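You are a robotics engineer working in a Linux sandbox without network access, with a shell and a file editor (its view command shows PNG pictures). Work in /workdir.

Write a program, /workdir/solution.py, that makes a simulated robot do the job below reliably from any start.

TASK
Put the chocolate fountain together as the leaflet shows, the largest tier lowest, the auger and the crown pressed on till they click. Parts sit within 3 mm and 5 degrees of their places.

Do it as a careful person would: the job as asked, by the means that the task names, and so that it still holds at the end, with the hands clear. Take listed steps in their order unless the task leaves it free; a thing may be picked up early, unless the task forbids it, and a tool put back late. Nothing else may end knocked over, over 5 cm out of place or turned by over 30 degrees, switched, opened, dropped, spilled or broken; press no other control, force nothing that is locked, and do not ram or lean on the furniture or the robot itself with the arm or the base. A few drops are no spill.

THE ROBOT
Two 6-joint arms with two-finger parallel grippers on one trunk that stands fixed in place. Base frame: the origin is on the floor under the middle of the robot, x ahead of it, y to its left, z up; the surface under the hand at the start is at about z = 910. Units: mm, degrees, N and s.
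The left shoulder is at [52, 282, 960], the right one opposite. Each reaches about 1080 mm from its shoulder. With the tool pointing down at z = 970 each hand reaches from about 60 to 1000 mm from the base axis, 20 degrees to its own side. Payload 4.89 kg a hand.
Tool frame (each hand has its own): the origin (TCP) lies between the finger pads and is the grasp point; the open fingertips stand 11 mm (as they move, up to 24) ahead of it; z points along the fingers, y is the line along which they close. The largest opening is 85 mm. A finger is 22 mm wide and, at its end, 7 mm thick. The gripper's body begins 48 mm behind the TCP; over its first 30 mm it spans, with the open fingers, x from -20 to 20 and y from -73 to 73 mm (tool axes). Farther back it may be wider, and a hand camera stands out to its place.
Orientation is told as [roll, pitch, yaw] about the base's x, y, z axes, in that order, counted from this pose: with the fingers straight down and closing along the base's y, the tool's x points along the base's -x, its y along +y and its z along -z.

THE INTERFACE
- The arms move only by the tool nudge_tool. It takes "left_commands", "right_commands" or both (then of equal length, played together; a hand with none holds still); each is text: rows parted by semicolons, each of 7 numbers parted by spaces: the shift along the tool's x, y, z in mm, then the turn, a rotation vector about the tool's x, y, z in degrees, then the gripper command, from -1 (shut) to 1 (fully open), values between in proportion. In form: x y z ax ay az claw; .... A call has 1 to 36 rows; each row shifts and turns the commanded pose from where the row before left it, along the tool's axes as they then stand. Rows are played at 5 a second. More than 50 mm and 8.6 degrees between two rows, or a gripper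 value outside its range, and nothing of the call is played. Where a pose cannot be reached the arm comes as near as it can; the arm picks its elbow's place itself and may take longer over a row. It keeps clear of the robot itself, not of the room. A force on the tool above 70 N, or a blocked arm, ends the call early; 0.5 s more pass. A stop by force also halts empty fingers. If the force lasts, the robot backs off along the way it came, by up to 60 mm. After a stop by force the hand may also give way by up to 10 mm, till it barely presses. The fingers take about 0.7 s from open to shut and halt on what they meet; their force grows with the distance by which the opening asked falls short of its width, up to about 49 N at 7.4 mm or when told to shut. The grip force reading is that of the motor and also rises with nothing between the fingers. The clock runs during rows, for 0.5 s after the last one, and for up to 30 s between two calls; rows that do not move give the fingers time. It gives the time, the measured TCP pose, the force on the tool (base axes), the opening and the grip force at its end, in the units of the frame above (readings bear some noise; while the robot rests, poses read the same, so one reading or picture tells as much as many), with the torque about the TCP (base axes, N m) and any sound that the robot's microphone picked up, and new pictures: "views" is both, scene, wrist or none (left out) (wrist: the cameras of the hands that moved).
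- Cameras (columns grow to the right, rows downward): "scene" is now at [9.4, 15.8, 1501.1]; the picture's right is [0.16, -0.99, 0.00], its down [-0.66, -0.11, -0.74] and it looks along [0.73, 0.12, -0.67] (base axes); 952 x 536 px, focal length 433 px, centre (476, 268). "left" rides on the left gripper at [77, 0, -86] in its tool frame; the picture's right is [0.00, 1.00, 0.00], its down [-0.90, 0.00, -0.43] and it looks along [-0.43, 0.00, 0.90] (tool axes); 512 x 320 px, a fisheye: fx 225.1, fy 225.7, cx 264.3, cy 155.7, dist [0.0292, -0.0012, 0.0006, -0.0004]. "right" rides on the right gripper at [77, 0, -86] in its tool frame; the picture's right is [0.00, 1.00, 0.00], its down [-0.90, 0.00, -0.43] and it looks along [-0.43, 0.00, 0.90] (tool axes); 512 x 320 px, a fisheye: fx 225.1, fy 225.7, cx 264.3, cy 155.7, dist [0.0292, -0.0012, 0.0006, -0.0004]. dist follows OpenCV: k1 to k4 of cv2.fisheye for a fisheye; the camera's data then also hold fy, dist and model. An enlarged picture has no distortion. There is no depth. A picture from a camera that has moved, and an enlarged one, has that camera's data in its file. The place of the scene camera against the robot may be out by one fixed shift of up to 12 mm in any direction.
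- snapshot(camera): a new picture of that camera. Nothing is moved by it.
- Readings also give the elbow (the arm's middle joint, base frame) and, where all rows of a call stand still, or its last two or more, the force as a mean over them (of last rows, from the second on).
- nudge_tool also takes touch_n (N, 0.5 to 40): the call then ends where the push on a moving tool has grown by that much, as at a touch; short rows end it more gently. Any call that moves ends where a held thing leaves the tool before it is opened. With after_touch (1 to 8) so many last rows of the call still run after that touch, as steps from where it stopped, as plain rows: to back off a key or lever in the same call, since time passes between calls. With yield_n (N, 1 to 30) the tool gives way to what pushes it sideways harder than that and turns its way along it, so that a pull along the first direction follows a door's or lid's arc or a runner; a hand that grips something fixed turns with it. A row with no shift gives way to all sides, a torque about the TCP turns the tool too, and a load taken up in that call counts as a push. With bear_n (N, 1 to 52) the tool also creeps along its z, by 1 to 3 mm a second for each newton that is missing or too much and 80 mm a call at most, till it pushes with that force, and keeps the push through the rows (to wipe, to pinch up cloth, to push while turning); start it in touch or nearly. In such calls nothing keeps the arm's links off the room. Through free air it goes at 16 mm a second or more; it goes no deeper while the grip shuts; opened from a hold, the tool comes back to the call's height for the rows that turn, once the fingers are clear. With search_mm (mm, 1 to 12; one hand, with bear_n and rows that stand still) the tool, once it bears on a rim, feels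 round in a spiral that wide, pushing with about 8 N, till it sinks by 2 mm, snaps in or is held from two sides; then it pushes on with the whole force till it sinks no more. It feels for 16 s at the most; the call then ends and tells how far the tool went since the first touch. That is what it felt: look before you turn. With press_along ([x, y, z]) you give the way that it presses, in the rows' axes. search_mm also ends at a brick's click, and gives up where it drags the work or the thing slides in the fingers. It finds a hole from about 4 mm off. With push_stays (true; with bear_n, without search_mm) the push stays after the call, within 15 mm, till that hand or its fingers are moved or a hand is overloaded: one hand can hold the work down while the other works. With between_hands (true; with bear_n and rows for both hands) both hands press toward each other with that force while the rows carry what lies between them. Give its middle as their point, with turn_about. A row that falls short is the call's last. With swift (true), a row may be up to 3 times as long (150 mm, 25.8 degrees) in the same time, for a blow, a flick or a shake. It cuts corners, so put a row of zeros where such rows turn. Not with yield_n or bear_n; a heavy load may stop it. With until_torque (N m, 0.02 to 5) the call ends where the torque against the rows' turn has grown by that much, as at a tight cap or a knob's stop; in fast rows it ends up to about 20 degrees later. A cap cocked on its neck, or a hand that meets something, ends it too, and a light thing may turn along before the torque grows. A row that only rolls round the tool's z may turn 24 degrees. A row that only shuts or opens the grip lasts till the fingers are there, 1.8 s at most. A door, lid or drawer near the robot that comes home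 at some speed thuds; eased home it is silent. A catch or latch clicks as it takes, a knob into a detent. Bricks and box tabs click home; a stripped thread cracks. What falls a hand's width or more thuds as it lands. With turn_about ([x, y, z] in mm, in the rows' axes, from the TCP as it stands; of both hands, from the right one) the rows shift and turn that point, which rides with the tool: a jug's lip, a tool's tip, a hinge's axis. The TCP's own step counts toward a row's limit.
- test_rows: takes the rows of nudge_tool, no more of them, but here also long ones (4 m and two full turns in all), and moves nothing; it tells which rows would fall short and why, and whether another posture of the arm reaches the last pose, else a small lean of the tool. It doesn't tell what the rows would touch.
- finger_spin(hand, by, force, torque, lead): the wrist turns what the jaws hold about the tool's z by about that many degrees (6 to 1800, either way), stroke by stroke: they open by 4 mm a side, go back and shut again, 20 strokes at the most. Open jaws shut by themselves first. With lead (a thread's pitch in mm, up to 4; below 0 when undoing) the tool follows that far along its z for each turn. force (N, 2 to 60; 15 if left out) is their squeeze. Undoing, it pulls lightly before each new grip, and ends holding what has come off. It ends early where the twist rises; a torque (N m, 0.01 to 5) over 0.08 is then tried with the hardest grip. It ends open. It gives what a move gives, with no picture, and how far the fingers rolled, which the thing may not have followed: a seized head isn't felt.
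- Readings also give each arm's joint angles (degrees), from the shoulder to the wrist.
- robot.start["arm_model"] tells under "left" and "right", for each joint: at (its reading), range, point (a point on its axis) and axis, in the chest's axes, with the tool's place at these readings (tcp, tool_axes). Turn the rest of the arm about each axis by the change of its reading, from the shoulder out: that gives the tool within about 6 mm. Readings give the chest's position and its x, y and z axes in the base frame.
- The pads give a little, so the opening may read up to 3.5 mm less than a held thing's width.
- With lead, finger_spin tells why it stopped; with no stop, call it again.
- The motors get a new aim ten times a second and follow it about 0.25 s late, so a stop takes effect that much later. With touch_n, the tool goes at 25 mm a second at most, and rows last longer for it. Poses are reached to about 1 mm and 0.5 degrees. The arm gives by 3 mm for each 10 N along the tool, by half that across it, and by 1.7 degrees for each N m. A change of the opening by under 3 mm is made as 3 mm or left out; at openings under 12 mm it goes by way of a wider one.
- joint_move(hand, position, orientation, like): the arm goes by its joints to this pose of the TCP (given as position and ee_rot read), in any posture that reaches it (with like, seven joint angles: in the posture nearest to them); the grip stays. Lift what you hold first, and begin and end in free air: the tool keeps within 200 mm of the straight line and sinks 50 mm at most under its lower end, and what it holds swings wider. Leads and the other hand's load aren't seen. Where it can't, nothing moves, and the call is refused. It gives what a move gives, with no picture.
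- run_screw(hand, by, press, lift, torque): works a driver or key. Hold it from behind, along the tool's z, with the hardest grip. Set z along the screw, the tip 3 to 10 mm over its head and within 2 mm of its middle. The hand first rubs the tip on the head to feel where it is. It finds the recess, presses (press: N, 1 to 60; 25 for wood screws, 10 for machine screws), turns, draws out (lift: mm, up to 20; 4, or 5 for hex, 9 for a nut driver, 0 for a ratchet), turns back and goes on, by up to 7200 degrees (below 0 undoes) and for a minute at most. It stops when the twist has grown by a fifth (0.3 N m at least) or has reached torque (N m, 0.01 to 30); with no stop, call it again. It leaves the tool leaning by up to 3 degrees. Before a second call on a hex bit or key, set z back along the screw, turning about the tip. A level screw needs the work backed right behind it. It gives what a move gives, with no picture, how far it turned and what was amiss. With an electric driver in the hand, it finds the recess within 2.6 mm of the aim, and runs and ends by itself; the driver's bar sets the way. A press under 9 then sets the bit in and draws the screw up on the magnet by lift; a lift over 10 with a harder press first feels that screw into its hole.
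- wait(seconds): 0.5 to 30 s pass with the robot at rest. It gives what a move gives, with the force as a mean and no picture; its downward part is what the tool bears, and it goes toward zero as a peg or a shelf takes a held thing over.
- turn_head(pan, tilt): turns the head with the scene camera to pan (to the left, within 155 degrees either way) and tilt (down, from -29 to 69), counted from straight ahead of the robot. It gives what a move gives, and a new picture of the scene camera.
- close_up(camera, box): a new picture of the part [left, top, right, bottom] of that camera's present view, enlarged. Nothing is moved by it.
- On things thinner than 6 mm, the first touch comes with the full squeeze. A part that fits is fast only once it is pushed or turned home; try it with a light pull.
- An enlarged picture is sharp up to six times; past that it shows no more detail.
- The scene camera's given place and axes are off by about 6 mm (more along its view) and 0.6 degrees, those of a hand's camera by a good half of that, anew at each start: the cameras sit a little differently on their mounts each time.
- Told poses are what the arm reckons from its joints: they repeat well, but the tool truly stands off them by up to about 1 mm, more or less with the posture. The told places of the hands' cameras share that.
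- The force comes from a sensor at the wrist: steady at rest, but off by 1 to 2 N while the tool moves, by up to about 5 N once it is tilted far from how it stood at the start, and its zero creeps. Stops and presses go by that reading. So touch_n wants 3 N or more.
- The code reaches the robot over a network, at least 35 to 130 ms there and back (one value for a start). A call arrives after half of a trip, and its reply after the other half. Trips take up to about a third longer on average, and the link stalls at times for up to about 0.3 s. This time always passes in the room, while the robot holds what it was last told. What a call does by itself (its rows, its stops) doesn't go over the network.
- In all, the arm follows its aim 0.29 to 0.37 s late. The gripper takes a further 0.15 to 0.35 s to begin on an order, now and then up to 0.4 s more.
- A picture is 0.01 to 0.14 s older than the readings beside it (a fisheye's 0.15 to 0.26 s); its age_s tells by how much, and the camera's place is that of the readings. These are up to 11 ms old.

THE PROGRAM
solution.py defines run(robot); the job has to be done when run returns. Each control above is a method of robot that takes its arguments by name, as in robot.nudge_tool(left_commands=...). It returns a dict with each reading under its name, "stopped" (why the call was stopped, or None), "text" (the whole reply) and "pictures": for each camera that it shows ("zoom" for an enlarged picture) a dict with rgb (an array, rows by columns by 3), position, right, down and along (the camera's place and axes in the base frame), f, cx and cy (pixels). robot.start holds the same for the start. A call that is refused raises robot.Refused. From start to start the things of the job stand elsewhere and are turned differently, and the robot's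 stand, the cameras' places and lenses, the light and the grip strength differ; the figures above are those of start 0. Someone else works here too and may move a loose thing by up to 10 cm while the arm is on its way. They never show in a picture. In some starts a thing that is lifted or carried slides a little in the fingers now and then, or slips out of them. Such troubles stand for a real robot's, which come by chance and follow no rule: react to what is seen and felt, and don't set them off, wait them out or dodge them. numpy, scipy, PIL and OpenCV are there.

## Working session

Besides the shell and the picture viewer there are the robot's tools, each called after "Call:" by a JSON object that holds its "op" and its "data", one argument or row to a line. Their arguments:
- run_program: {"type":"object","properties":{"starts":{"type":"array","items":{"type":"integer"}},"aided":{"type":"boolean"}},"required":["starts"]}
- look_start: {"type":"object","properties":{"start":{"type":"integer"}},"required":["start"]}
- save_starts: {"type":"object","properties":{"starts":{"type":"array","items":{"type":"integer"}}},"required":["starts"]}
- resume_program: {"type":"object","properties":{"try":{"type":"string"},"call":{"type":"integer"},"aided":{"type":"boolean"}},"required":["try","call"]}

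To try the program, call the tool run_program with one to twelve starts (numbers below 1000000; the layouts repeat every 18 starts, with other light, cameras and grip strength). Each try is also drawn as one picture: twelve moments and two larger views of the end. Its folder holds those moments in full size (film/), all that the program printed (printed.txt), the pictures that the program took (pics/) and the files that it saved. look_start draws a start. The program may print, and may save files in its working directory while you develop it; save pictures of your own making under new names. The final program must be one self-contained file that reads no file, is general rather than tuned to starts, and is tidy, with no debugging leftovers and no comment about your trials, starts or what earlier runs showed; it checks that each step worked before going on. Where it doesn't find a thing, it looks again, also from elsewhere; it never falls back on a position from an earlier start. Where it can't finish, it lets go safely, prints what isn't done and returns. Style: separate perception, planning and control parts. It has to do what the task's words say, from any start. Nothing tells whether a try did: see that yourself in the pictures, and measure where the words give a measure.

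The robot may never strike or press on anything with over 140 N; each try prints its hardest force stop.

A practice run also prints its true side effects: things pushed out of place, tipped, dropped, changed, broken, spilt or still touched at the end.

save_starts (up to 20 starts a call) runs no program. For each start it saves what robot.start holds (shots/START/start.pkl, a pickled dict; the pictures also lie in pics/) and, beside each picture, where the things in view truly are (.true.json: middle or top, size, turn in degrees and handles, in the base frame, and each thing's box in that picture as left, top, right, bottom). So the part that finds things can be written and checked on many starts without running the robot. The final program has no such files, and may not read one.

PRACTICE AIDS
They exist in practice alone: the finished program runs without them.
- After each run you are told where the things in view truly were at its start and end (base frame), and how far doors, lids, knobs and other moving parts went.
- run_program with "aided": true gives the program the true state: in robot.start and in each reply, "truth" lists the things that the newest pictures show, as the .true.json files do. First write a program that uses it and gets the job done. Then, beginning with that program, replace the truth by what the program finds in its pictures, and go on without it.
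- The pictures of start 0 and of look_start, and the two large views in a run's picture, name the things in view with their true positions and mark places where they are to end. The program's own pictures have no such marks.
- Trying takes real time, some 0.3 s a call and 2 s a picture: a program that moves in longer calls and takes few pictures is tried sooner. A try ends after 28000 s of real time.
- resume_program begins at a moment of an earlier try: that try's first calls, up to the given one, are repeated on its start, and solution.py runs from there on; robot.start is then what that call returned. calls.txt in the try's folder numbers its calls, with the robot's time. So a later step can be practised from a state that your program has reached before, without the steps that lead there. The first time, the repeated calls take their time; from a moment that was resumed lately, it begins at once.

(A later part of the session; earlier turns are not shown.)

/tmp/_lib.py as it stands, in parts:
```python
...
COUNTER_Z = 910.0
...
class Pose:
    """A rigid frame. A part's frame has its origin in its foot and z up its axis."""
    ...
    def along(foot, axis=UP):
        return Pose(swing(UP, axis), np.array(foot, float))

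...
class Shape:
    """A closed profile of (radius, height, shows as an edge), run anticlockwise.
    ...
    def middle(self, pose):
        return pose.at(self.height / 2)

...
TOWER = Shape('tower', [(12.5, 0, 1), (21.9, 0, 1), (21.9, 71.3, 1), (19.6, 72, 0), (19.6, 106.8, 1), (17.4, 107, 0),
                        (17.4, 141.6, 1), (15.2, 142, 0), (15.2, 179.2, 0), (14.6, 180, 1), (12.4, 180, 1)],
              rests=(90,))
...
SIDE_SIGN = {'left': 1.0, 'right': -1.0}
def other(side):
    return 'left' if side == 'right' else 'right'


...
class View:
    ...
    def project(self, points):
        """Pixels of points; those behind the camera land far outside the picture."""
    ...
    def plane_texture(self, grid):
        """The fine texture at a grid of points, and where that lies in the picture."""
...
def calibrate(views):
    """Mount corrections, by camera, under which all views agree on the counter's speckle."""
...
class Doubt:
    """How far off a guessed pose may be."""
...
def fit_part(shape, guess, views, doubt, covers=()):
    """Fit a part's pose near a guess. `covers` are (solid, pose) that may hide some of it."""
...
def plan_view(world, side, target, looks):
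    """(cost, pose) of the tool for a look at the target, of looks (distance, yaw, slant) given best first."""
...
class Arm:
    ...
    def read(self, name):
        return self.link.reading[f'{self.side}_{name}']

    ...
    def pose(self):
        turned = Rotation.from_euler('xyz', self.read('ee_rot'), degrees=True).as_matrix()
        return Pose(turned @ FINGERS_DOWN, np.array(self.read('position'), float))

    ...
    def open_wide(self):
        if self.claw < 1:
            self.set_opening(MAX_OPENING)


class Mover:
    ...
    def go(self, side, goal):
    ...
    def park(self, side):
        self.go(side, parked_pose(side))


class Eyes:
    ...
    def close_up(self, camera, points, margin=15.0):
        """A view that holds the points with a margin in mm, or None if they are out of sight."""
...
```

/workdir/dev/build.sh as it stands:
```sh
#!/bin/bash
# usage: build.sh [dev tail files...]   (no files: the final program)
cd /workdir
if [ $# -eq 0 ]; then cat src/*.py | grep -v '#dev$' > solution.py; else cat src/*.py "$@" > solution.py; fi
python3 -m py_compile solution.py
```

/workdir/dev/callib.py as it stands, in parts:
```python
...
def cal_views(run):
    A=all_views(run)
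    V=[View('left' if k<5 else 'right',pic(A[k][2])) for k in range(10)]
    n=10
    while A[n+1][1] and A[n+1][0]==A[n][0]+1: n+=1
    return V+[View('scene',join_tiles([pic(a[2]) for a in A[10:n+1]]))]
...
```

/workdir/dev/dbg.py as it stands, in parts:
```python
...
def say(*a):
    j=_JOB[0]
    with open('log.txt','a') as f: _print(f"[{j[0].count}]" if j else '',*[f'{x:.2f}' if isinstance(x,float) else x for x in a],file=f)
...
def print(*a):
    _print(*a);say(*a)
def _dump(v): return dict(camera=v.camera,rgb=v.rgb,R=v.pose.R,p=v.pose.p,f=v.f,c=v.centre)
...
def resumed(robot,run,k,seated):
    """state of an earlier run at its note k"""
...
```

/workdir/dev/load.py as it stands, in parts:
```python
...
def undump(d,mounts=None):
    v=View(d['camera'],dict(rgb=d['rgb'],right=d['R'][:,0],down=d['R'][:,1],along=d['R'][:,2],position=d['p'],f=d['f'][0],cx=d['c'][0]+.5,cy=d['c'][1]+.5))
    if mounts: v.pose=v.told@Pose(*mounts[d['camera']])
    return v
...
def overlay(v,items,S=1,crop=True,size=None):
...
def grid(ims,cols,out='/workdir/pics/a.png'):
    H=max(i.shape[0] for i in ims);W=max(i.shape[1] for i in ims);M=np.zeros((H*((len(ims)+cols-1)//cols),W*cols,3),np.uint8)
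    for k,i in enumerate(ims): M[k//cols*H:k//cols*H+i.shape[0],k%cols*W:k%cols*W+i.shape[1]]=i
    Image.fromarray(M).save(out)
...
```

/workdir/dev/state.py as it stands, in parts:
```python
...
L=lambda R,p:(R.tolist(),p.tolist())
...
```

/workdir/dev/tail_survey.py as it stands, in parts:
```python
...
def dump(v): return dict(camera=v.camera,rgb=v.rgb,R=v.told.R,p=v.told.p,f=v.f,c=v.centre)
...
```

View /workdir/pics/a.png

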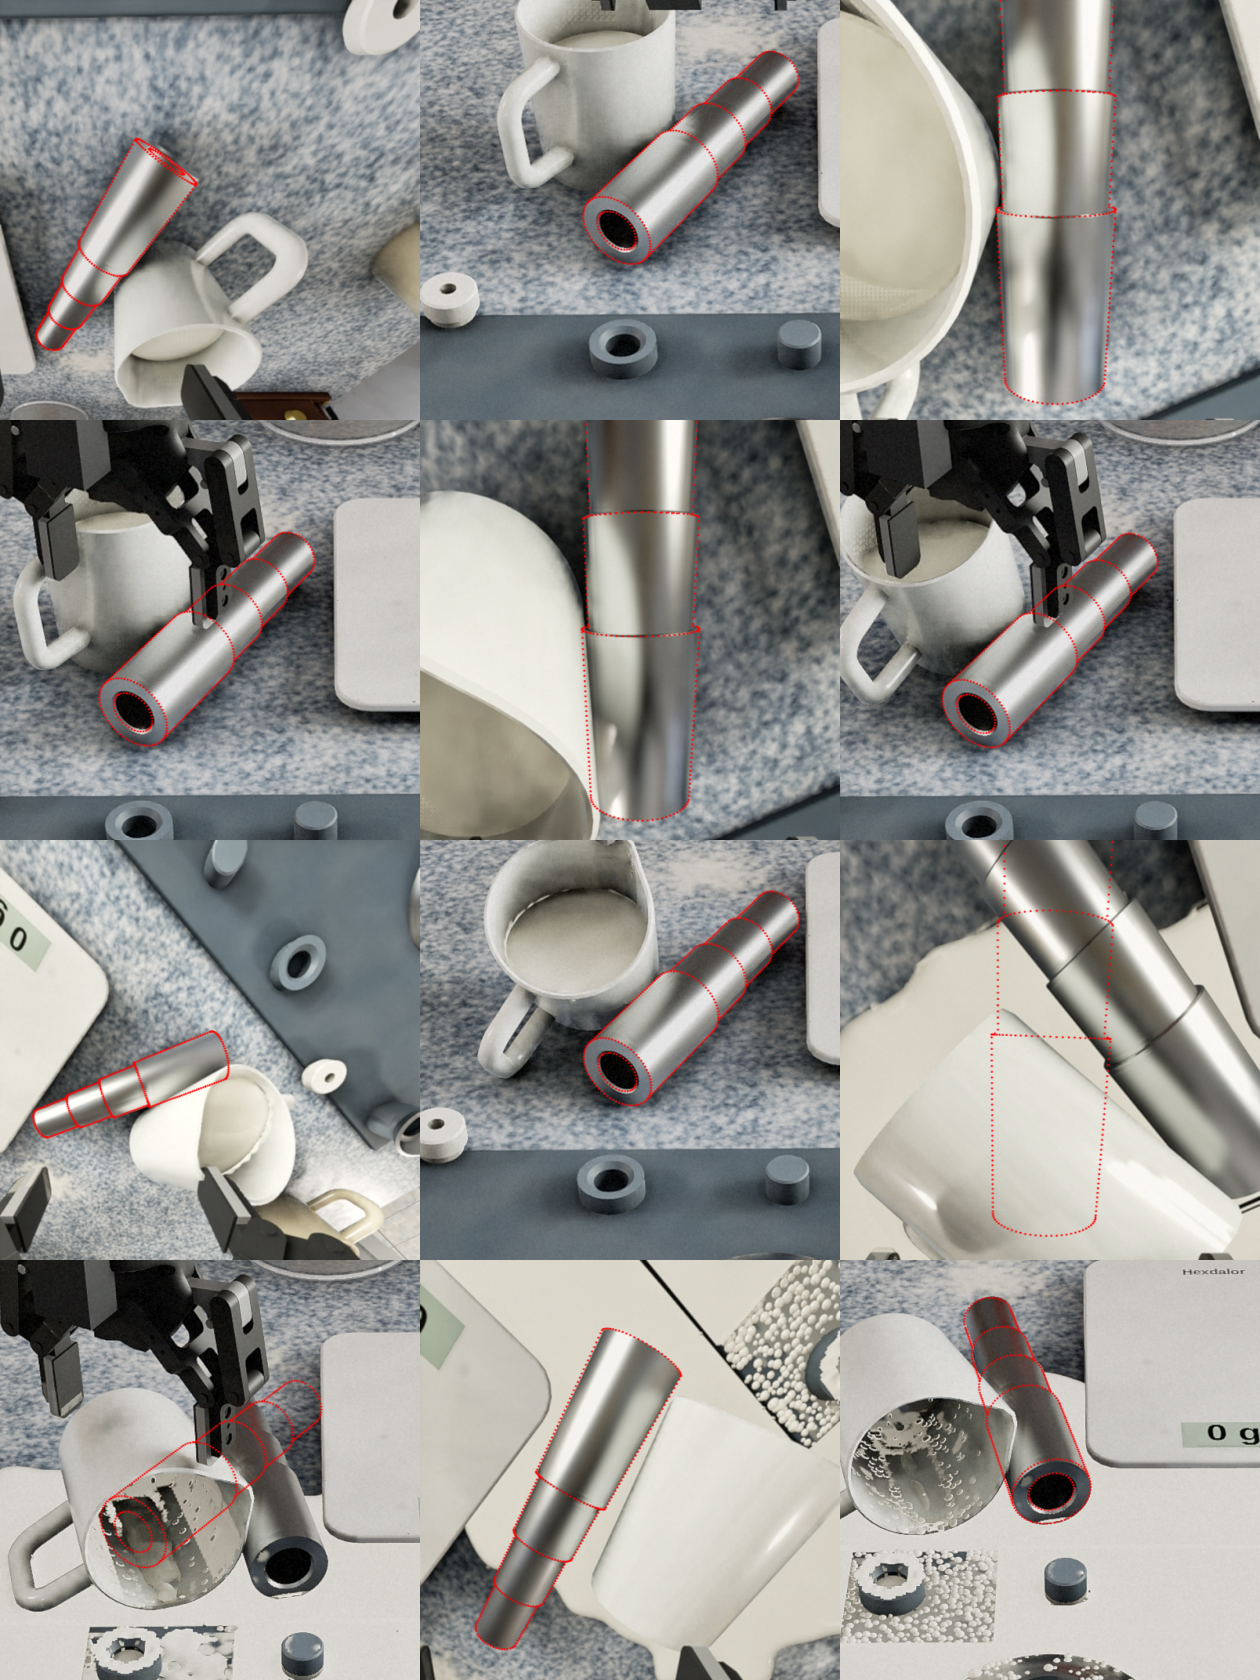

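```bash
cd /workdir; cat dev/state.py dev/load.py dev/callib.py; sed -n '/== tower/,/== large/p' runs/019_start115/printed.txt | cut -c1-160 | head -12; sed -n 74,81p runs/022_start223/calls.txt
```

```text
# usage: state.py run note -> dev/tail_state.py
exec(open('/workdir/dev/callib.py').read())
run,k=sys.argv[1],int(sys.argv[2])
V=cal_views(run);m=calibrate(V);b=Search([V[-1]]).board()
N=pickle.load(open(run_dir(run)+f'/note{k:03d}.pkl','rb'))
L=lambda R,p:(R.tolist(),p.tolist())
open('/workdir/dev/tail_state.py','w').write('STATE='+repr(dict(mounts={c:L(p.R,p.p) for c,p in m.items()},board=L(b.R,b.p),parts={n:L(*p) for n,p in N['parts'].items()}))+'\n')
import glob,json,os,sys,time,pickle
import numpy as np
from PIL import Image
np.set_printoptions(precision=2,suppress=True,linewidth=200)
SRC=''.join(open(f).read() for f in sorted(glob.glob('/workdir/src/*.py')))
open('/tmp/_lib.py','w').write(SRC)
say=lambda *a:None;note=say
exec(compile(SRC,'/tmp/_lib.py','exec'),globals())
def pic(fn):
    d=json.load(open(fn[:-4]+'.json')); d['rgb']=np.array(Image.open(fn).convert('RGB')); return d
def undump(d,mounts=None):
    v=View(d['camera'],dict(rgb=d['rgb'],right=d['R'][:,0],down=d['R'][:,1],along=d['R'][:,2],position=d['p'],f=d['f'][0],cx=d['c'][0]+.5,cy=d['c'][1]+.5))
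    if mounts: v.pose=v.told@Pose(*mounts[d['camera']])
    return v
SHAPES={s.name:s for s in (BASE,BOWL,AUGER,TOWER,LARGE_TIER,MEDIUM_TIER,SMALL_TIER,GUIDE,CROWN)}
def overlay(v,items,S=1,crop=True,size=None):
    im=cv2.resize((255*(v.rgb/255.)**0.8).astype(np.uint8),None,fx=S,fy=S,interpolation=cv2.INTER_CUBIC);allp=[]
    for shape,pose in items:
        P,T=shape.outline(pose,v.pose.p,2.0);u=(v.project(P)+.5)*S-.5;allp.append(u)
        for x,y in u: cv2.circle(im,(int(x*16),int(y*16)),10,(255,0,0),-1,cv2.LINE_AA,4)
    if crop:
        u=np.vstack(allp);c=(u.min(0)+u.max(0))/2;h=(u.max(0)-u.min(0)).max()/2*1.15
        size=size or 400
        M=np.array([[size/2/h,0,size/2-c[0]*size/2/h],[0,size/2/h,size/2-c[1]*size/2/h]])
        im=cv2.warpAffine(im,M,(size,size),flags=cv2.INTER_AREA)
    return im
def grid(ims,cols,out='/workdir/pics/a.png'):
    H=max(i.shape[0] for i in ims);W=max(i.shape[1] for i in ims);M=np.zeros((H*((len(ims)+cols-1)//cols),W*cols,3),np.uint8)
    for k,i in enumerate(ims): M[k//cols*H:k//cols*H+i.shape[0],k%cols*W:k%cols*W+i.shape[1]]=i
    Image.fromarray(M).save(out)
NAMES={'fountain motor base':'base','fountain bowl':'bowl','fountain tower':'tower','large tier':'large tier','medium tier':'medium tier','small tier':'small tier','auger guide':'guide','auger':'auger','fountain crown':'crown'}
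def truth_of(i):
    f=glob.glob(f'/workdir/shots/{i%18}/**/*scene*.true.json',recursive=True)[0]
    T=json.load(open(f)); T=T if isinstance(T,list) else T['things']
    return {NAMES.get(t['name'],t['name']):t for t in T}
AXES={(1,'tower'):(90,-3),(3,'tower'):(90,0),(8,'tower'):(90,0),(13,'tower'):(90,0),(7,'tower'):(90,-22),(0,'guide'):(26,0),(11,'guide'):(58,-40),(15,'guide'):(90,2),(17,'crown'):(20,90)}
def true_world(i):
    T=truth_of(i);b=T['fountain parts board'];parts={}
    for n,s in SHAPES.items():
        t=T[n];tilt,h=AXES.get((i%18,n),(t['tilt'],90));ax=turn([0,0,h])@turn([0,tilt,0])@UP
        parts[s]=Pose.along(np.array(t['centre'])-ax*s.height/2,ax)
    return World(Pose(turn([0,0,b['yaw']+90]),np.array([*b['centre'][:2],BOARD_Z])),parts)
def survey(s):
    D=pickle.load(open(f'/workdir/runs/010_start{s}/data.pkl','rb'))
    return D['truth'],[undump(v,D['mounts']) for v in D['cal']]
SURVEYS=(18,19,20,21,23,24,25,26,29,31,33,35)
exec(open('/workdir/dev/load.py').read())
def run_dir(run): return glob.glob(f'/workdir/runs/{run}*')[0]
def all_views(run):
    out=[]
    for f in sorted(glob.glob(run_dir(run)+'/pics/*_zoom.png')):
        p=json.load(open(f[:-4]+'.json'))
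        scene=p['position'][2]>1480 and abs(p['position'][0])<100
        out.append((int(os.path.basename(f).split('_')[0]),scene,f,p))
    return out
def cal_views(run):
    A=all_views(run)
    V=[View('left' if k<5 else 'right',pic(A[k][2])) for k in range(10)]
    n=10
    while A[n+1][1] and A[n+1][0]==A[n][0]+1: n+=1
    return V+[View('scene',join_tiles([pic(a[2]) for a in A[10:n+1]]))]
def pairs_of(V,reach=4):
    grid=counter_grid(COUNTER_Z); T=[v.plane_texture(grid) for v in V]; out=[]
    for a,b in itertools.combinations(range(len(V)),2):
        m=match_textures(T[a],T[b],reach)
        if len(m)>=6:
            pts=grid[0,0]+np.dstack([m,np.zeros((len(m),2))])
            out.append((a,b,pts))
    return out
[80] == tower
[85] #9 confirm tower [707.44  67.03 932.87] d [-2.68 -0.17  2.09] tilt 89.78 m 0.33 [0.13 0.56]
[88] #10 confirm tower [709.02  67.14 931.66] d [ 1.58  0.11 -1.22] tilt 89.63 m 0.32 [0.1  0.51]
[93] gripped right 42.00 47.70 [ 0.2 -0.2  0.4] [0.37 0.34 0.6 ]
[98] put down [ 609.09 -162.84  940.83] [ 0.6 -0.2  0.2]
[104] #11 confirm tower [ 607.93 -164.47  942.44] d [-1.16 -1.64  1.62] tilt 90.58 m 0.36 [0.23 0.47]
[109] gripped right 29.60 48.00 [-2.   1.6  1. ] [ 0.    0.05 -0.13]
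[116]    own scene [ 0.1  -0.02  0.46] 0.50 left [-0.1   0.67 -0.12] 0.46 right [-1.59 -0.34 -0.24] 0.44
[116] #12 mate auger [ 615.16 -358.05  998.  ] d [-1.07  0.59  0.  ] tilt 0.00 m 0.46 []
[116] shifts [ 2.92 -1.38 -4.55] [ 0.33 -4.39  3.25] [ 1.95 -0.26 -2.63]
[116]    own scene [-1.78  0.95 -0.17] 0.64 left [0.22 0.33 0.06] 0.52 right [-0.1  -0.06 -0.27] 0.41
[116] #13 held tower [ 618.41 -359.95 1196.37] d [ 1.37 -0.79 -0.66] tilt 0.37 m 0.52 []
74 170.6 s nudge_tool
75 172.6 s nudge_tool
76 175.1 s nudge_tool
77 175.2 s close_up
78 175.3 s close_up
79 175.4 s close_up
80 183.6 s nudge_tool
81 185.6 s nudge_tool
```

```bash
cd /workdir; python3 dev/state.py 022_start223 9; cat > dev/tail_x.py <<'E'
def run(robot):
    job=resumed(robot,0,0,2);L=job.lookout;w=job.world
    target=TOWER.middle(w.parts[TOWER]);views=[]
    for look in [(330,0,0),(330,0,25),(330,-90,25),(330,90,25),(330,-90,50),(330,90,50),(330,0,50),(300,180,15),(330,-135,35),(330,135,35)]:
        plans={s:plan_view(w,s,target,[look]) for s in SIDE_SIGN}
        side=min(plans,key=lambda s:plans[s][0])
        say(look,side,[p[0] for p in plans.values()])
        if not plans[side][1]: continue
        L.mover.park(other(side));L.arms[side].open_wide();L.mover.go(side,plans[side][1])
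        views.append(L.eyes.close_up(side,target,200))
    for s in SIDE_SIGN: L.mover.park(s)
    views.append(L.eyes.close_up('scene',target,200))
    pickle.dump([_dump(v) for v in views],open('views.pkl','wb'))
E
dev/build.sh dev/dbg.py dev/tail_state.py dev/tail_x.py
```

```text
(no output)
```

Call:
{"op": "resume_program", "data": {
  "try": "022_start223",
  "call": 79
}}

```text
start 223: the program ran to its end; ended at 213 s after 17 calls; force stops 0; side effects: none; picture: runs/023_start223/film.png
truly, at the start (base frame, mm): fountain motor base middle [611.0, -358.0, 960.0], turned -80.0 degrees; fountain bowl middle [518.0, -151.0, 941.0], turned 19.0 degrees; fountain tower middle [807.0, 73.0, 931.0], turned 62.0 degrees; large tier middle [530.0, 23.0, 934.0], turned -90.0 degrees; medium tier middle [521.0, 163.0, 934.0], turned -90.0 degrees; small tier middle [513.0, 339.0, 933.0], turned 0.0 degrees; auger guide middle [673.0, 199.0, 928.0], turned 51.0 degrees; auger middle [640.0, 105.0, 1006.0], turned -90.0 degrees; fountain crown middle [648.0, 299.0, 938.0], turned 60.0 degrees; fountain parts board middle [570.0, 45.0, 922.0], turned -90.0 degrees
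truly, at the end (base frame, mm): fountain motor base middle [611.0, -358.0, 960.0], turned -80.0 degrees; fountain bowl middle [615.0, -358.0, 1002.0], turned 12.0 degrees; fountain tower middle [807.0, 73.0, 932.0], turned 62.0 degrees; large tier middle [530.0, 23.0, 934.0], turned -90.0 degrees; medium tier middle [521.0, 163.0, 934.0], turned -90.0 degrees; small tier middle [513.0, 339.0, 933.0], turned 0.0 degrees; auger guide middle [673.0, 199.0, 928.0], turned 51.0 degrees; auger middle [615.0, -357.0, 1085.0], turned -120.0 degrees; fountain crown middle [648.0, 299.0, 938.0], turned 60.0 degrees; leaflet middle [586.0, -675.0, 1043.0], turned -88.0 degrees
truly, parts that move: press arm turns from -62 (shut) to 0 (open) degrees: -61.8 at the start, -61.8 to -61.8 on the way, -61.8 at the end; mixing left drawer slides from 0 (shut) to 355 (open) mm: 0 at the start, 0 to 0 on the way, 0 at the end; baking top drawer slides from 0 (shut) to 355 (open) mm: 0 at the start, 0 to 0 on the way, 0 at the end; kitchen scale tare button slides from 0 (shut) to 2 (open) mm: -0 at the start, -0 to -0 on the way, -0 at the end; mill crank turns from 0 (shut) to 360 (open) degrees: 0 at the start, 0 to 0 on the way, 0 at the end; grounds drawer slides from 0 (shut) to 80 (open) mm: 0 at the start, 0 to 0 on the way, 0 at the end
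```

```bash
cd /workdir; cat runs/023_start223/log.txt; cat > dev/hull0.py <<'E'
exec(open('/workdir/dev/load.py').read())
V=[undump(d) for d in pickle.load(open(glob.glob(f'/workdir/runs/{sys.argv[1]}*/views.pkl')[0],'rb'))]
print([(v.camera,v.rgb.shape,v.pose.p.round()) for v in V])
grid([cv2.resize(v.rgb,(480,300)) for v in V],3)
E
python3 dev/hull0.py 023
```

```text
[0] (330, 0, 0) left [inf, inf]
[0] (330, 0, 25) left [np.float64(0.10903504919398861), inf]
[3] (330, -90, 25) left [inf, inf]
[3] (330, 90, 25) left [inf, inf]
[3] (330, -90, 50) left [np.float64(0.27621661752902005), inf]
[5] (330, 90, 50) right [inf, np.float64(0.24350111438408178)]
[9] (330, 0, 50) left [np.float64(0.09284554503582627), np.float64(0.10353693647510995)]
[12] (300, 180, 15) left [inf, inf]
[12] (330, -135, 35) left [inf, inf]
[12] (330, 135, 35) left [inf, inf]
[('left', (512, 512, 3), array([ 669.,   72., 1232.])), ('left', (512, 512, 3), array([ 807.,  325., 1146.])), ('right', (512, 512, 3), array([ 807., -180., 1146.])), ('left', (512, 512, 3), array([ 556.,   72., 1146.])), ('scene', (536, 952, 3), array([  14.,    9., 1492.]))]
```

View /workdir/pics/a.png

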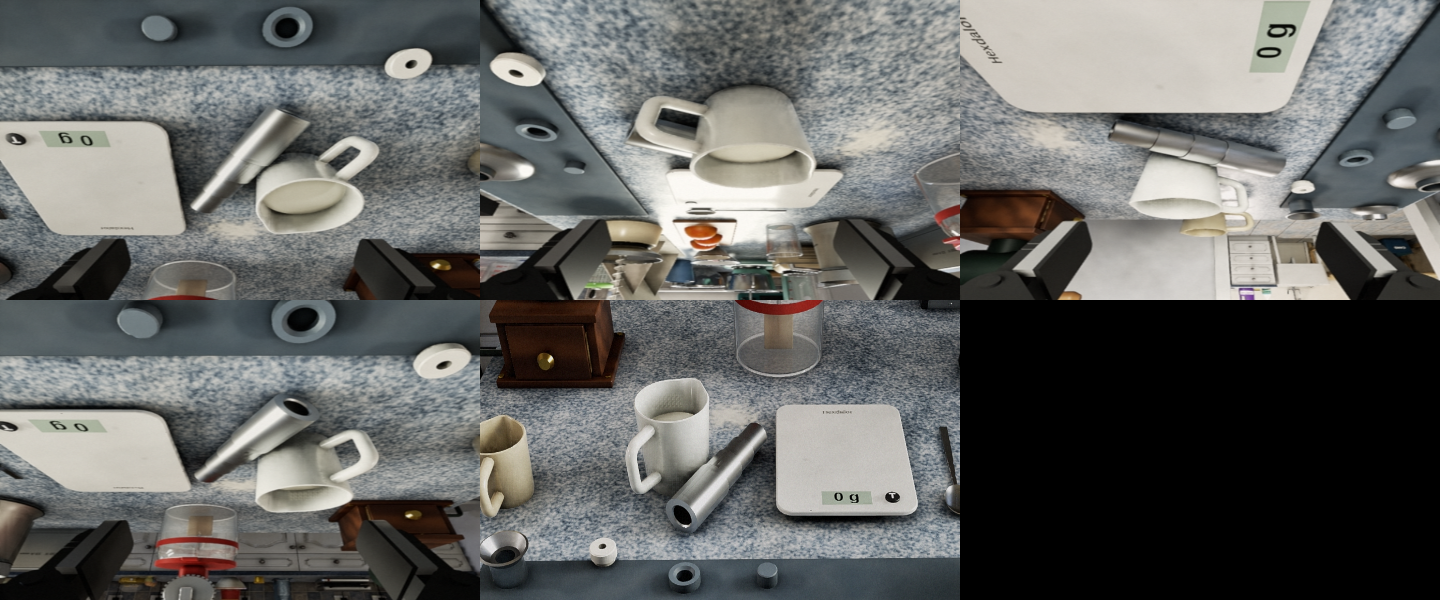

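```bash
cd /workdir; cat > dev/hull1.py <<'E'
exec(open('/workdir/dev/callib.py').read())
V=[undump(d) for d in pickle.load(open(glob.glob(f'/workdir/runs/{sys.argv[1]}*/views.pkl')[0],'rb'))]
if len(sys.argv)>2:
    C=cal_views(sys.argv[2]);calibrate(C);V=V+C
t=time.time()
x,y=np.meshgrid(np.arange(600.,1150),np.arange(-300.,450),indexing='ij');G=np.dstack([x,y,np.full_like(x,COUNTER_Z)])
def bare(V,G,sig=3.0,thr=0.6):
    T=[v.plane_texture(G) for v in V];B=lambda a:cv2.GaussianBlur(a,(0,0),sig)
    out=[np.zeros(G.shape[:2],np.float32) for _ in V]
    for a,b in itertools.combinations(range(len(V)),2):
        ta,tb=np.clip(T[a][0],-8,8),np.clip(T[b][0],-8,8)
        l=B(ta*tb)/np.sqrt((B(ta*ta)+2)*(B(tb*tb)+2))*(T[a][1]&T[b][1])
        for k in (a,b): out[k]=np.maximum(out[k],l)
    return out,T
L,T=bare(V,G)
print(time.time()-t)
ims=[]
for v,l,tx in zip(V[:5],L,T):
    px=v.project(G).astype(np.float32);im=cv2.remap(v.rgb,px[...,0],px[...,1],cv2.INTER_LINEAR)
    im=im.copy();im[l>0.6]=im[l>0.6]*[0.5,1,0.5];ims.append(im[::-1,::-1])
H=np.zeros(G.shape[:2])[::3,::3];P=G[::3,::3]
for h in np.arange(2,200,4.):
    Q=P+[0,0,h];free=np.zeros(H.shape,bool)
    for v,l in zip(V,L):
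        e=v.pose.p
        if e[2]<COUNTER_Z+h+20: continue
        hit=e+(Q-e)*(COUNTER_Z-e[2])/(Q[...,2:]-e[2])-G[0,0]
        free|=cv2.remap(l,hit[...,1].astype(np.float32),hit[...,0].astype(np.float32),cv2.INTER_NEAREST)>0.6
    H=np.where(~free&(H>=h-6),h,H)
im=cv2.applyColorMap(np.clip(H*1.7,0,255).astype(np.uint8),cv2.COLORMAP_TURBO)[...,::-1]
ims.append(cv2.resize(im,ims[0].shape[1::-1],interpolation=cv2.INTER_NEAREST)[::-1,::-1])
grid(ims,2)
E
python3 dev/hull1.py 023
```

```text
0.20969510078430176
```

View /workdir/pics/a.png

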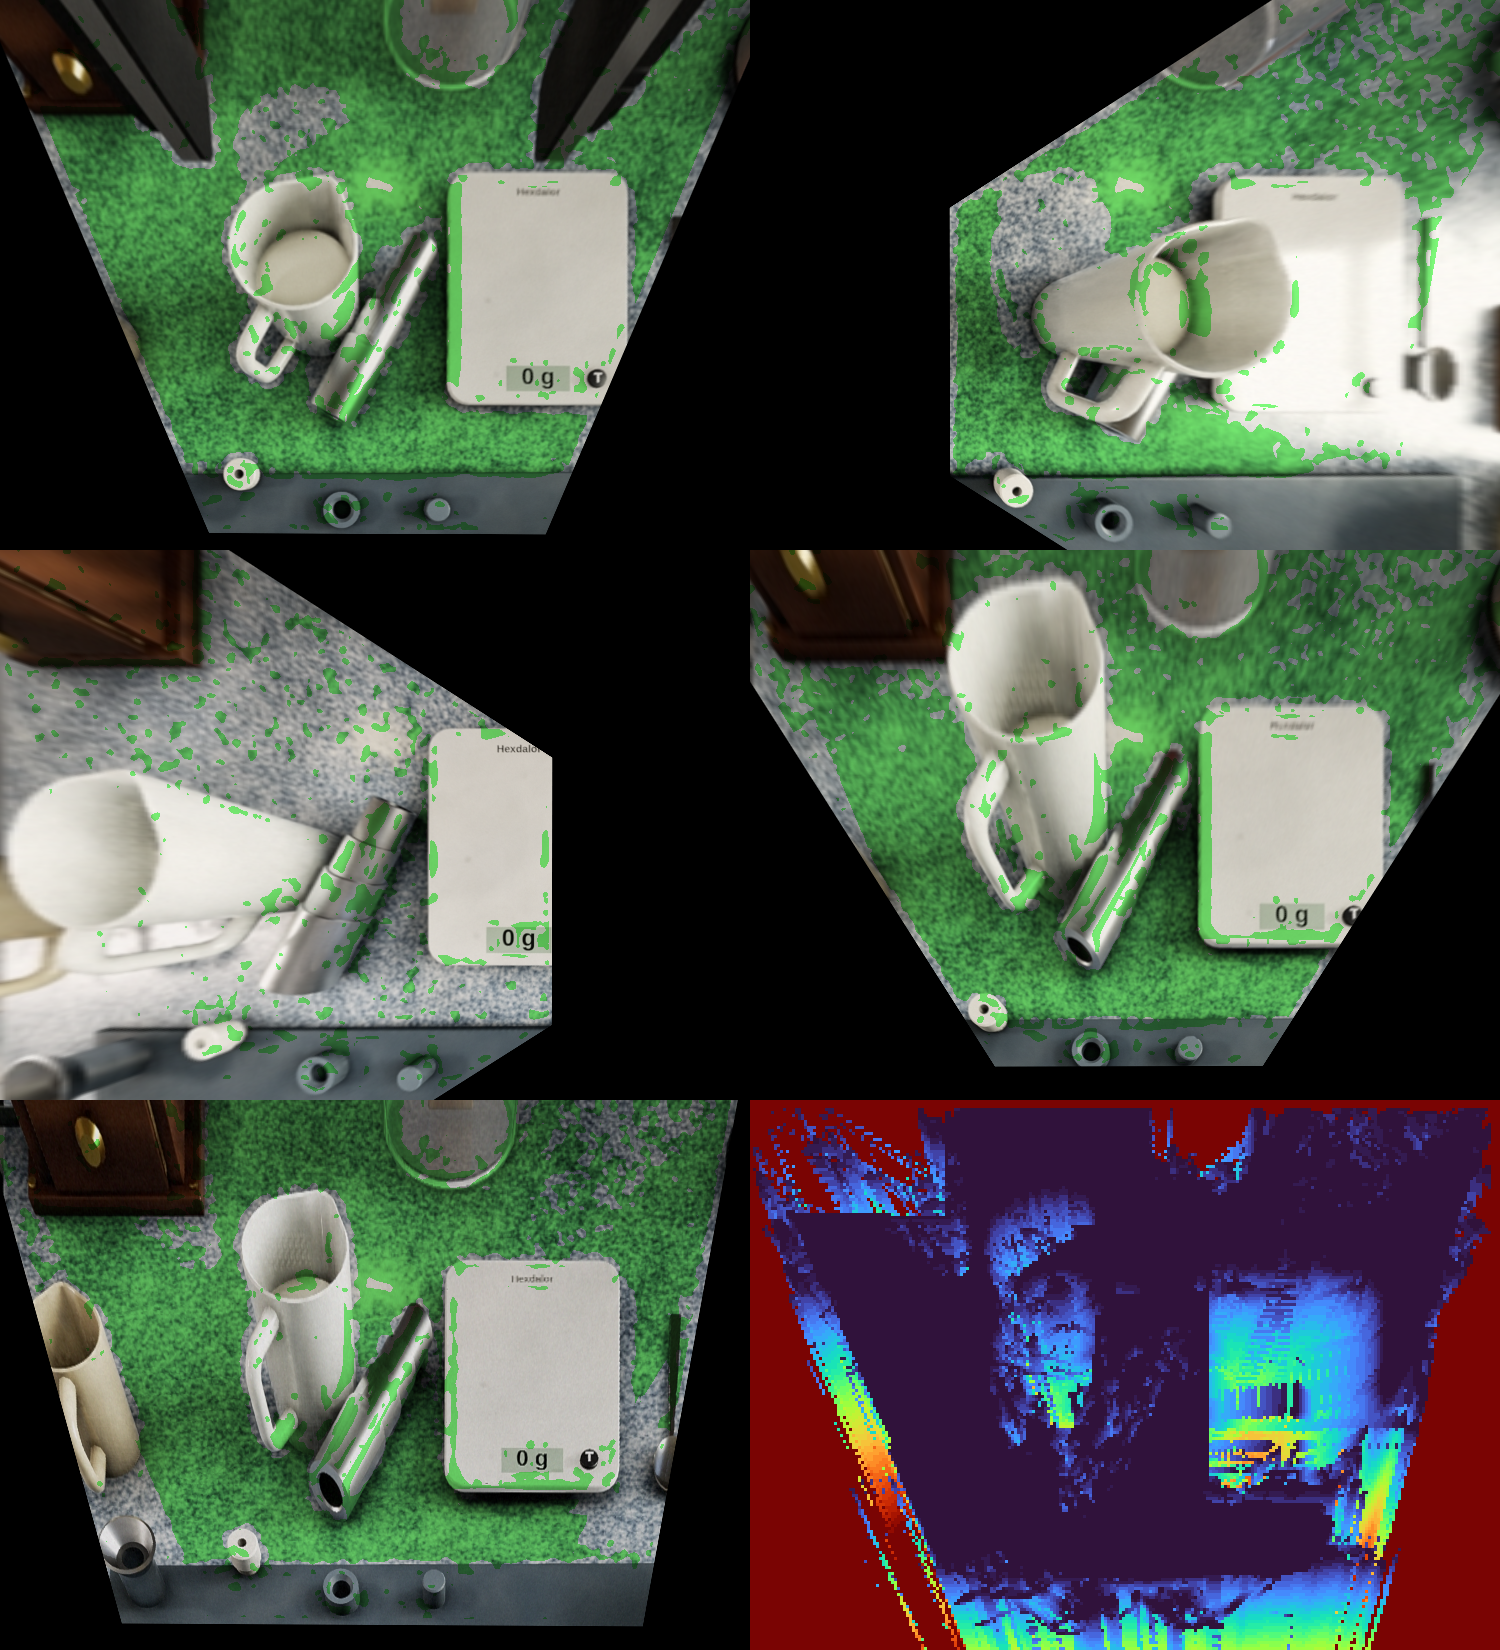

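```bash
cd /workdir; cat > dev/hull2.py <<'E'
exec(open('/workdir/dev/callib.py').read())
V=[undump(d) for d in pickle.load(open(glob.glob(f'/workdir/runs/{sys.argv[1]}*/views.pkl')[0],'rb'))]
if len(sys.argv)>2:
    C=cal_views(sys.argv[2]);calibrate(C);V=V+C
t=time.time()
x,y=np.meshgrid(np.arange(600.,1150),np.arange(-300.,450),indexing='ij');G=np.dstack([x,y,np.full_like(x,COUNTER_Z)])
def bare(v,G):
    tex,valid=v.plane_texture(G)
    gx,gy=np.gradient(tex)
    s=np.min([cv2.medianBlur(np.clip(np.abs(gx*np.cos(a)+gy*np.sin(a))*40,0,255).astype(np.uint8),9) for a in np.arange(8)*np.pi/8],axis=0)*valid
    ref=np.percentile(s[valid],80) if valid.any() else 0
    print(ref)
    m=(s>max(0.3*ref,16)).astype(np.uint8)
    m=cv2.morphologyEx(m,cv2.MORPH_OPEN,cv2.getStructuringElement(cv2.MORPH_ELLIPSE,(15,15)))
    return m.astype(np.float32)
L=[bare(v,G) for v in V]
print(time.time()-t)
ims=[]
for v,l in zip(V[:5],L):
    px=v.project(G).astype(np.float32);im=cv2.remap(v.rgb,px[...,0],px[...,1],cv2.INTER_LINEAR)
    im=im.copy();im[l>0.6]=im[l>0.6]*[0.5,1,0.5];ims.append(im[::-1,::-1])
H=np.zeros(G.shape[:2])[::3,::3];P=G[::3,::3]
for h in np.arange(2,200,4.):
    Q=P+[0,0,h];free=np.zeros(H.shape,bool)
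    for v,l in zip(V,L):
        e=v.pose.p
        if e[2]<COUNTER_Z+h+20: continue
        hit=e+(Q-e)*(COUNTER_Z-e[2])/(Q[...,2:]-e[2])-G[0,0]
        free|=cv2.remap(l,hit[...,1].astype(np.float32),hit[...,0].astype(np.float32),cv2.INTER_NEAREST)>0.6
    H=np.where(~free,h,H)
im=cv2.applyColorMap(np.clip(H*1.3,0,255).astype(np.uint8),cv2.COLORMAP_TURBO)[...,::-1]
ims.append(cv2.resize(im,ims[0].shape[1::-1],interpolation=cv2.INTER_NEAREST)[::-1,::-1])
grid(ims,2)
E
python3 dev/hull2.py 023
```

```text
87.0
70.0
56.0
63.0
105.0
0.6796941757202148
```

View /workdir/pics/a.png

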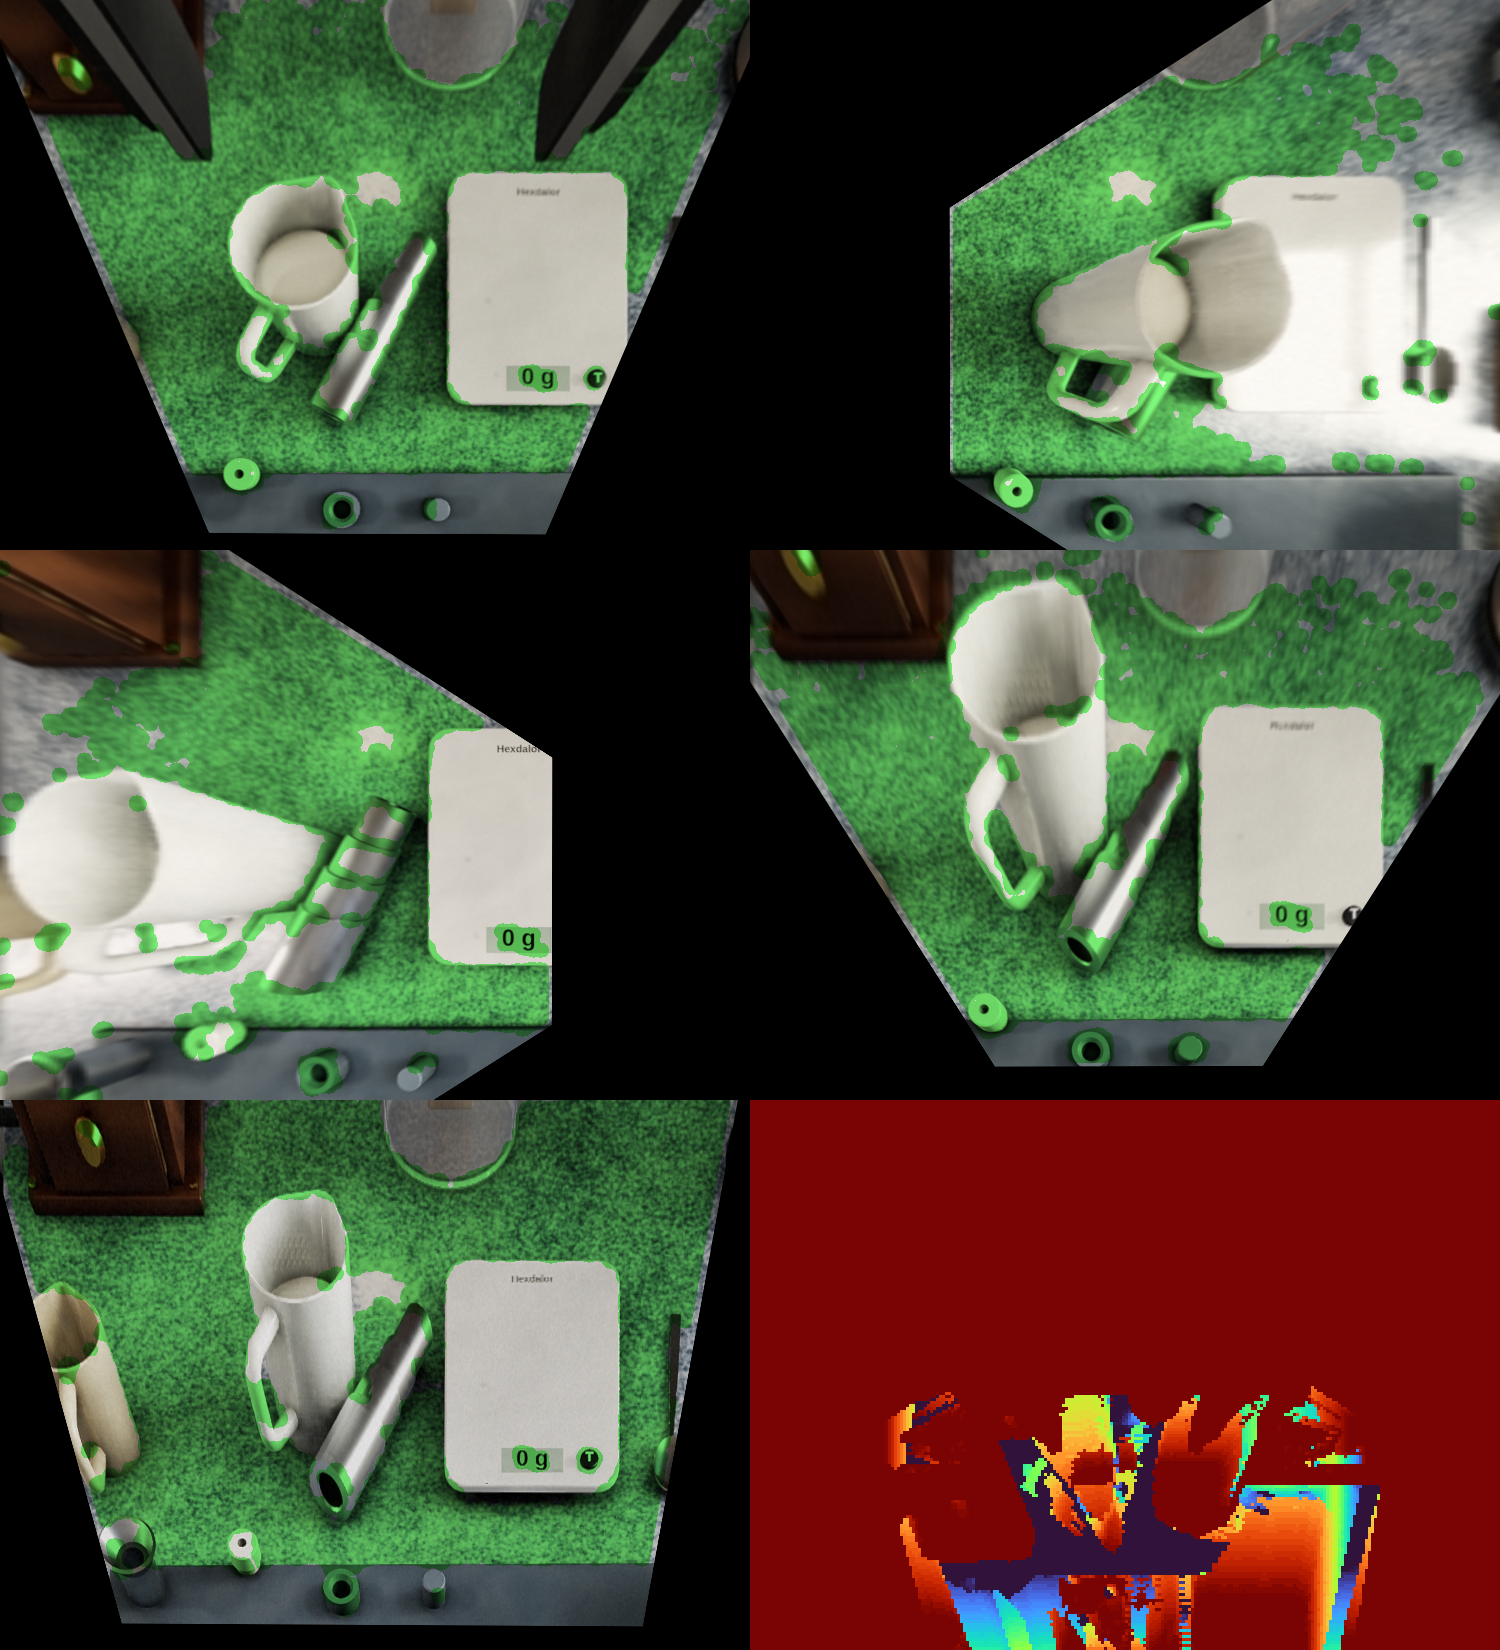

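```bash
cd /workdir; python3 - <<'E'
import glob,json
seen=set()
for f in sorted(glob.glob('shots/*/**/*.true.json',recursive=True)):
    T=json.load(open(f)); T=T if isinstance(T,list) else T['things']
    for t in T:
        if t['name'] not in seen and not any(k in t['name'] for k in ('fountain','tier','auger')):
            seen.add(t['name']);print(f.split('/')[1],{k:v for k,v in t.items() if k!='box'})
E
cat > dev/jug0.py <<'E'
exec(open('/workdir/dev/callib.py').read())
V=[undump(d) for d in pickle.load(open(glob.glob(f'/workdir/runs/023*/views.pkl')[0],'rb'))]
JUG=Shape('jug',[(0,0,0),(36,0,1),(43,100,1),(40,100,1),(34,5,0),(0,5,0)],white=True)
g=Pose.along([815,140,910])
f=fit_part(JUG,g,V,Doubt(4,0.1,0.1));print(f.pose.p,f.match,f.by_view)
grid([overlay(v,[(JUG,f.pose)],S=2,size=500) for v in V],3)
E
python3 dev/jug0.py
```

```text
0 {'name': 'orange half', 'centre': [770.0, -204.0, 940.0], 'size': [72.0, 72.0, 37.0], 'yaw': 90.0, 'tilt': 0, 'foot_top_z': [922.0, 959.0]}
0 {'name': 'kitchen scale tare button', 'centre': [764.0, 15.0, 929.0], 'handles': [[764.0, 15.0, 931.0]], 'moves': 'slides', 'axis': [0.0, 0.0, -1.0], 'now': -0.0, 'shut_open': [0.0, 2.0]}
0 {'name': 'cream jug', 'centre': [810.0, 292.0, 960.0], 'size': [137.0, 90.0, 100.0], 'yaw': 150.0, 'tilt': 0, 'foot_top_z': [910.0, 1010.0], 'handles': [[758.0, 322.0, 968.0]]}
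1 {'name': 'dessert spoon', 'centre': [789.0, -222.0, 914.0], 'size': [183.0, 37.0, 8.0], 'yaw': 178.0, 'tilt': 0, 'foot_top_z': [910.0, 918.0]}
1 {'name': 'serving board', 'centre': [730.0, -437.0, 916.0], 'size': [290.0, 130.0, 12.0], 'yaw': 90.0, 'tilt': 0, 'foot_top_z': [910.0, 922.0]}
100 {'name': 'bean cup', 'centre': [777.0, 340.0, 948.0], 'size': [118.0, 72.0, 75.0], 'yaw': -180.0, 'tilt': 0, 'foot_top_z': [910.0, 985.0], 'handles': [[726.0, 340.0, 953.0]]}
100 {'name': 'baking top drawer', 'centre': [639.0, 110.0, 764.0], 'handles': [[444.0, 110.0, 784.0]], 'moves': 'slides', 'axis': [-1.0, 0.0, 0.0], 'now': 0.0, 'shut_open': [0.0, 355.0]}
15 {'name': 'kitchen scale', 'centre': [800.0, -80.0, 919.0], 'size': [170.0, 220.0, 18.0], 'yaw': -90.0, 'tilt': 0, 'foot_top_z': [910.0, 928.0]}
[826.47 137.33 910.01] 0.11410691321808748 (np.float64(0.11017228819536604), np.float64(0.0573191274859529), np.float64(0.22762042793108045), np.float64(0.08341242910038683), np.float64(0.08323061074904854))
```

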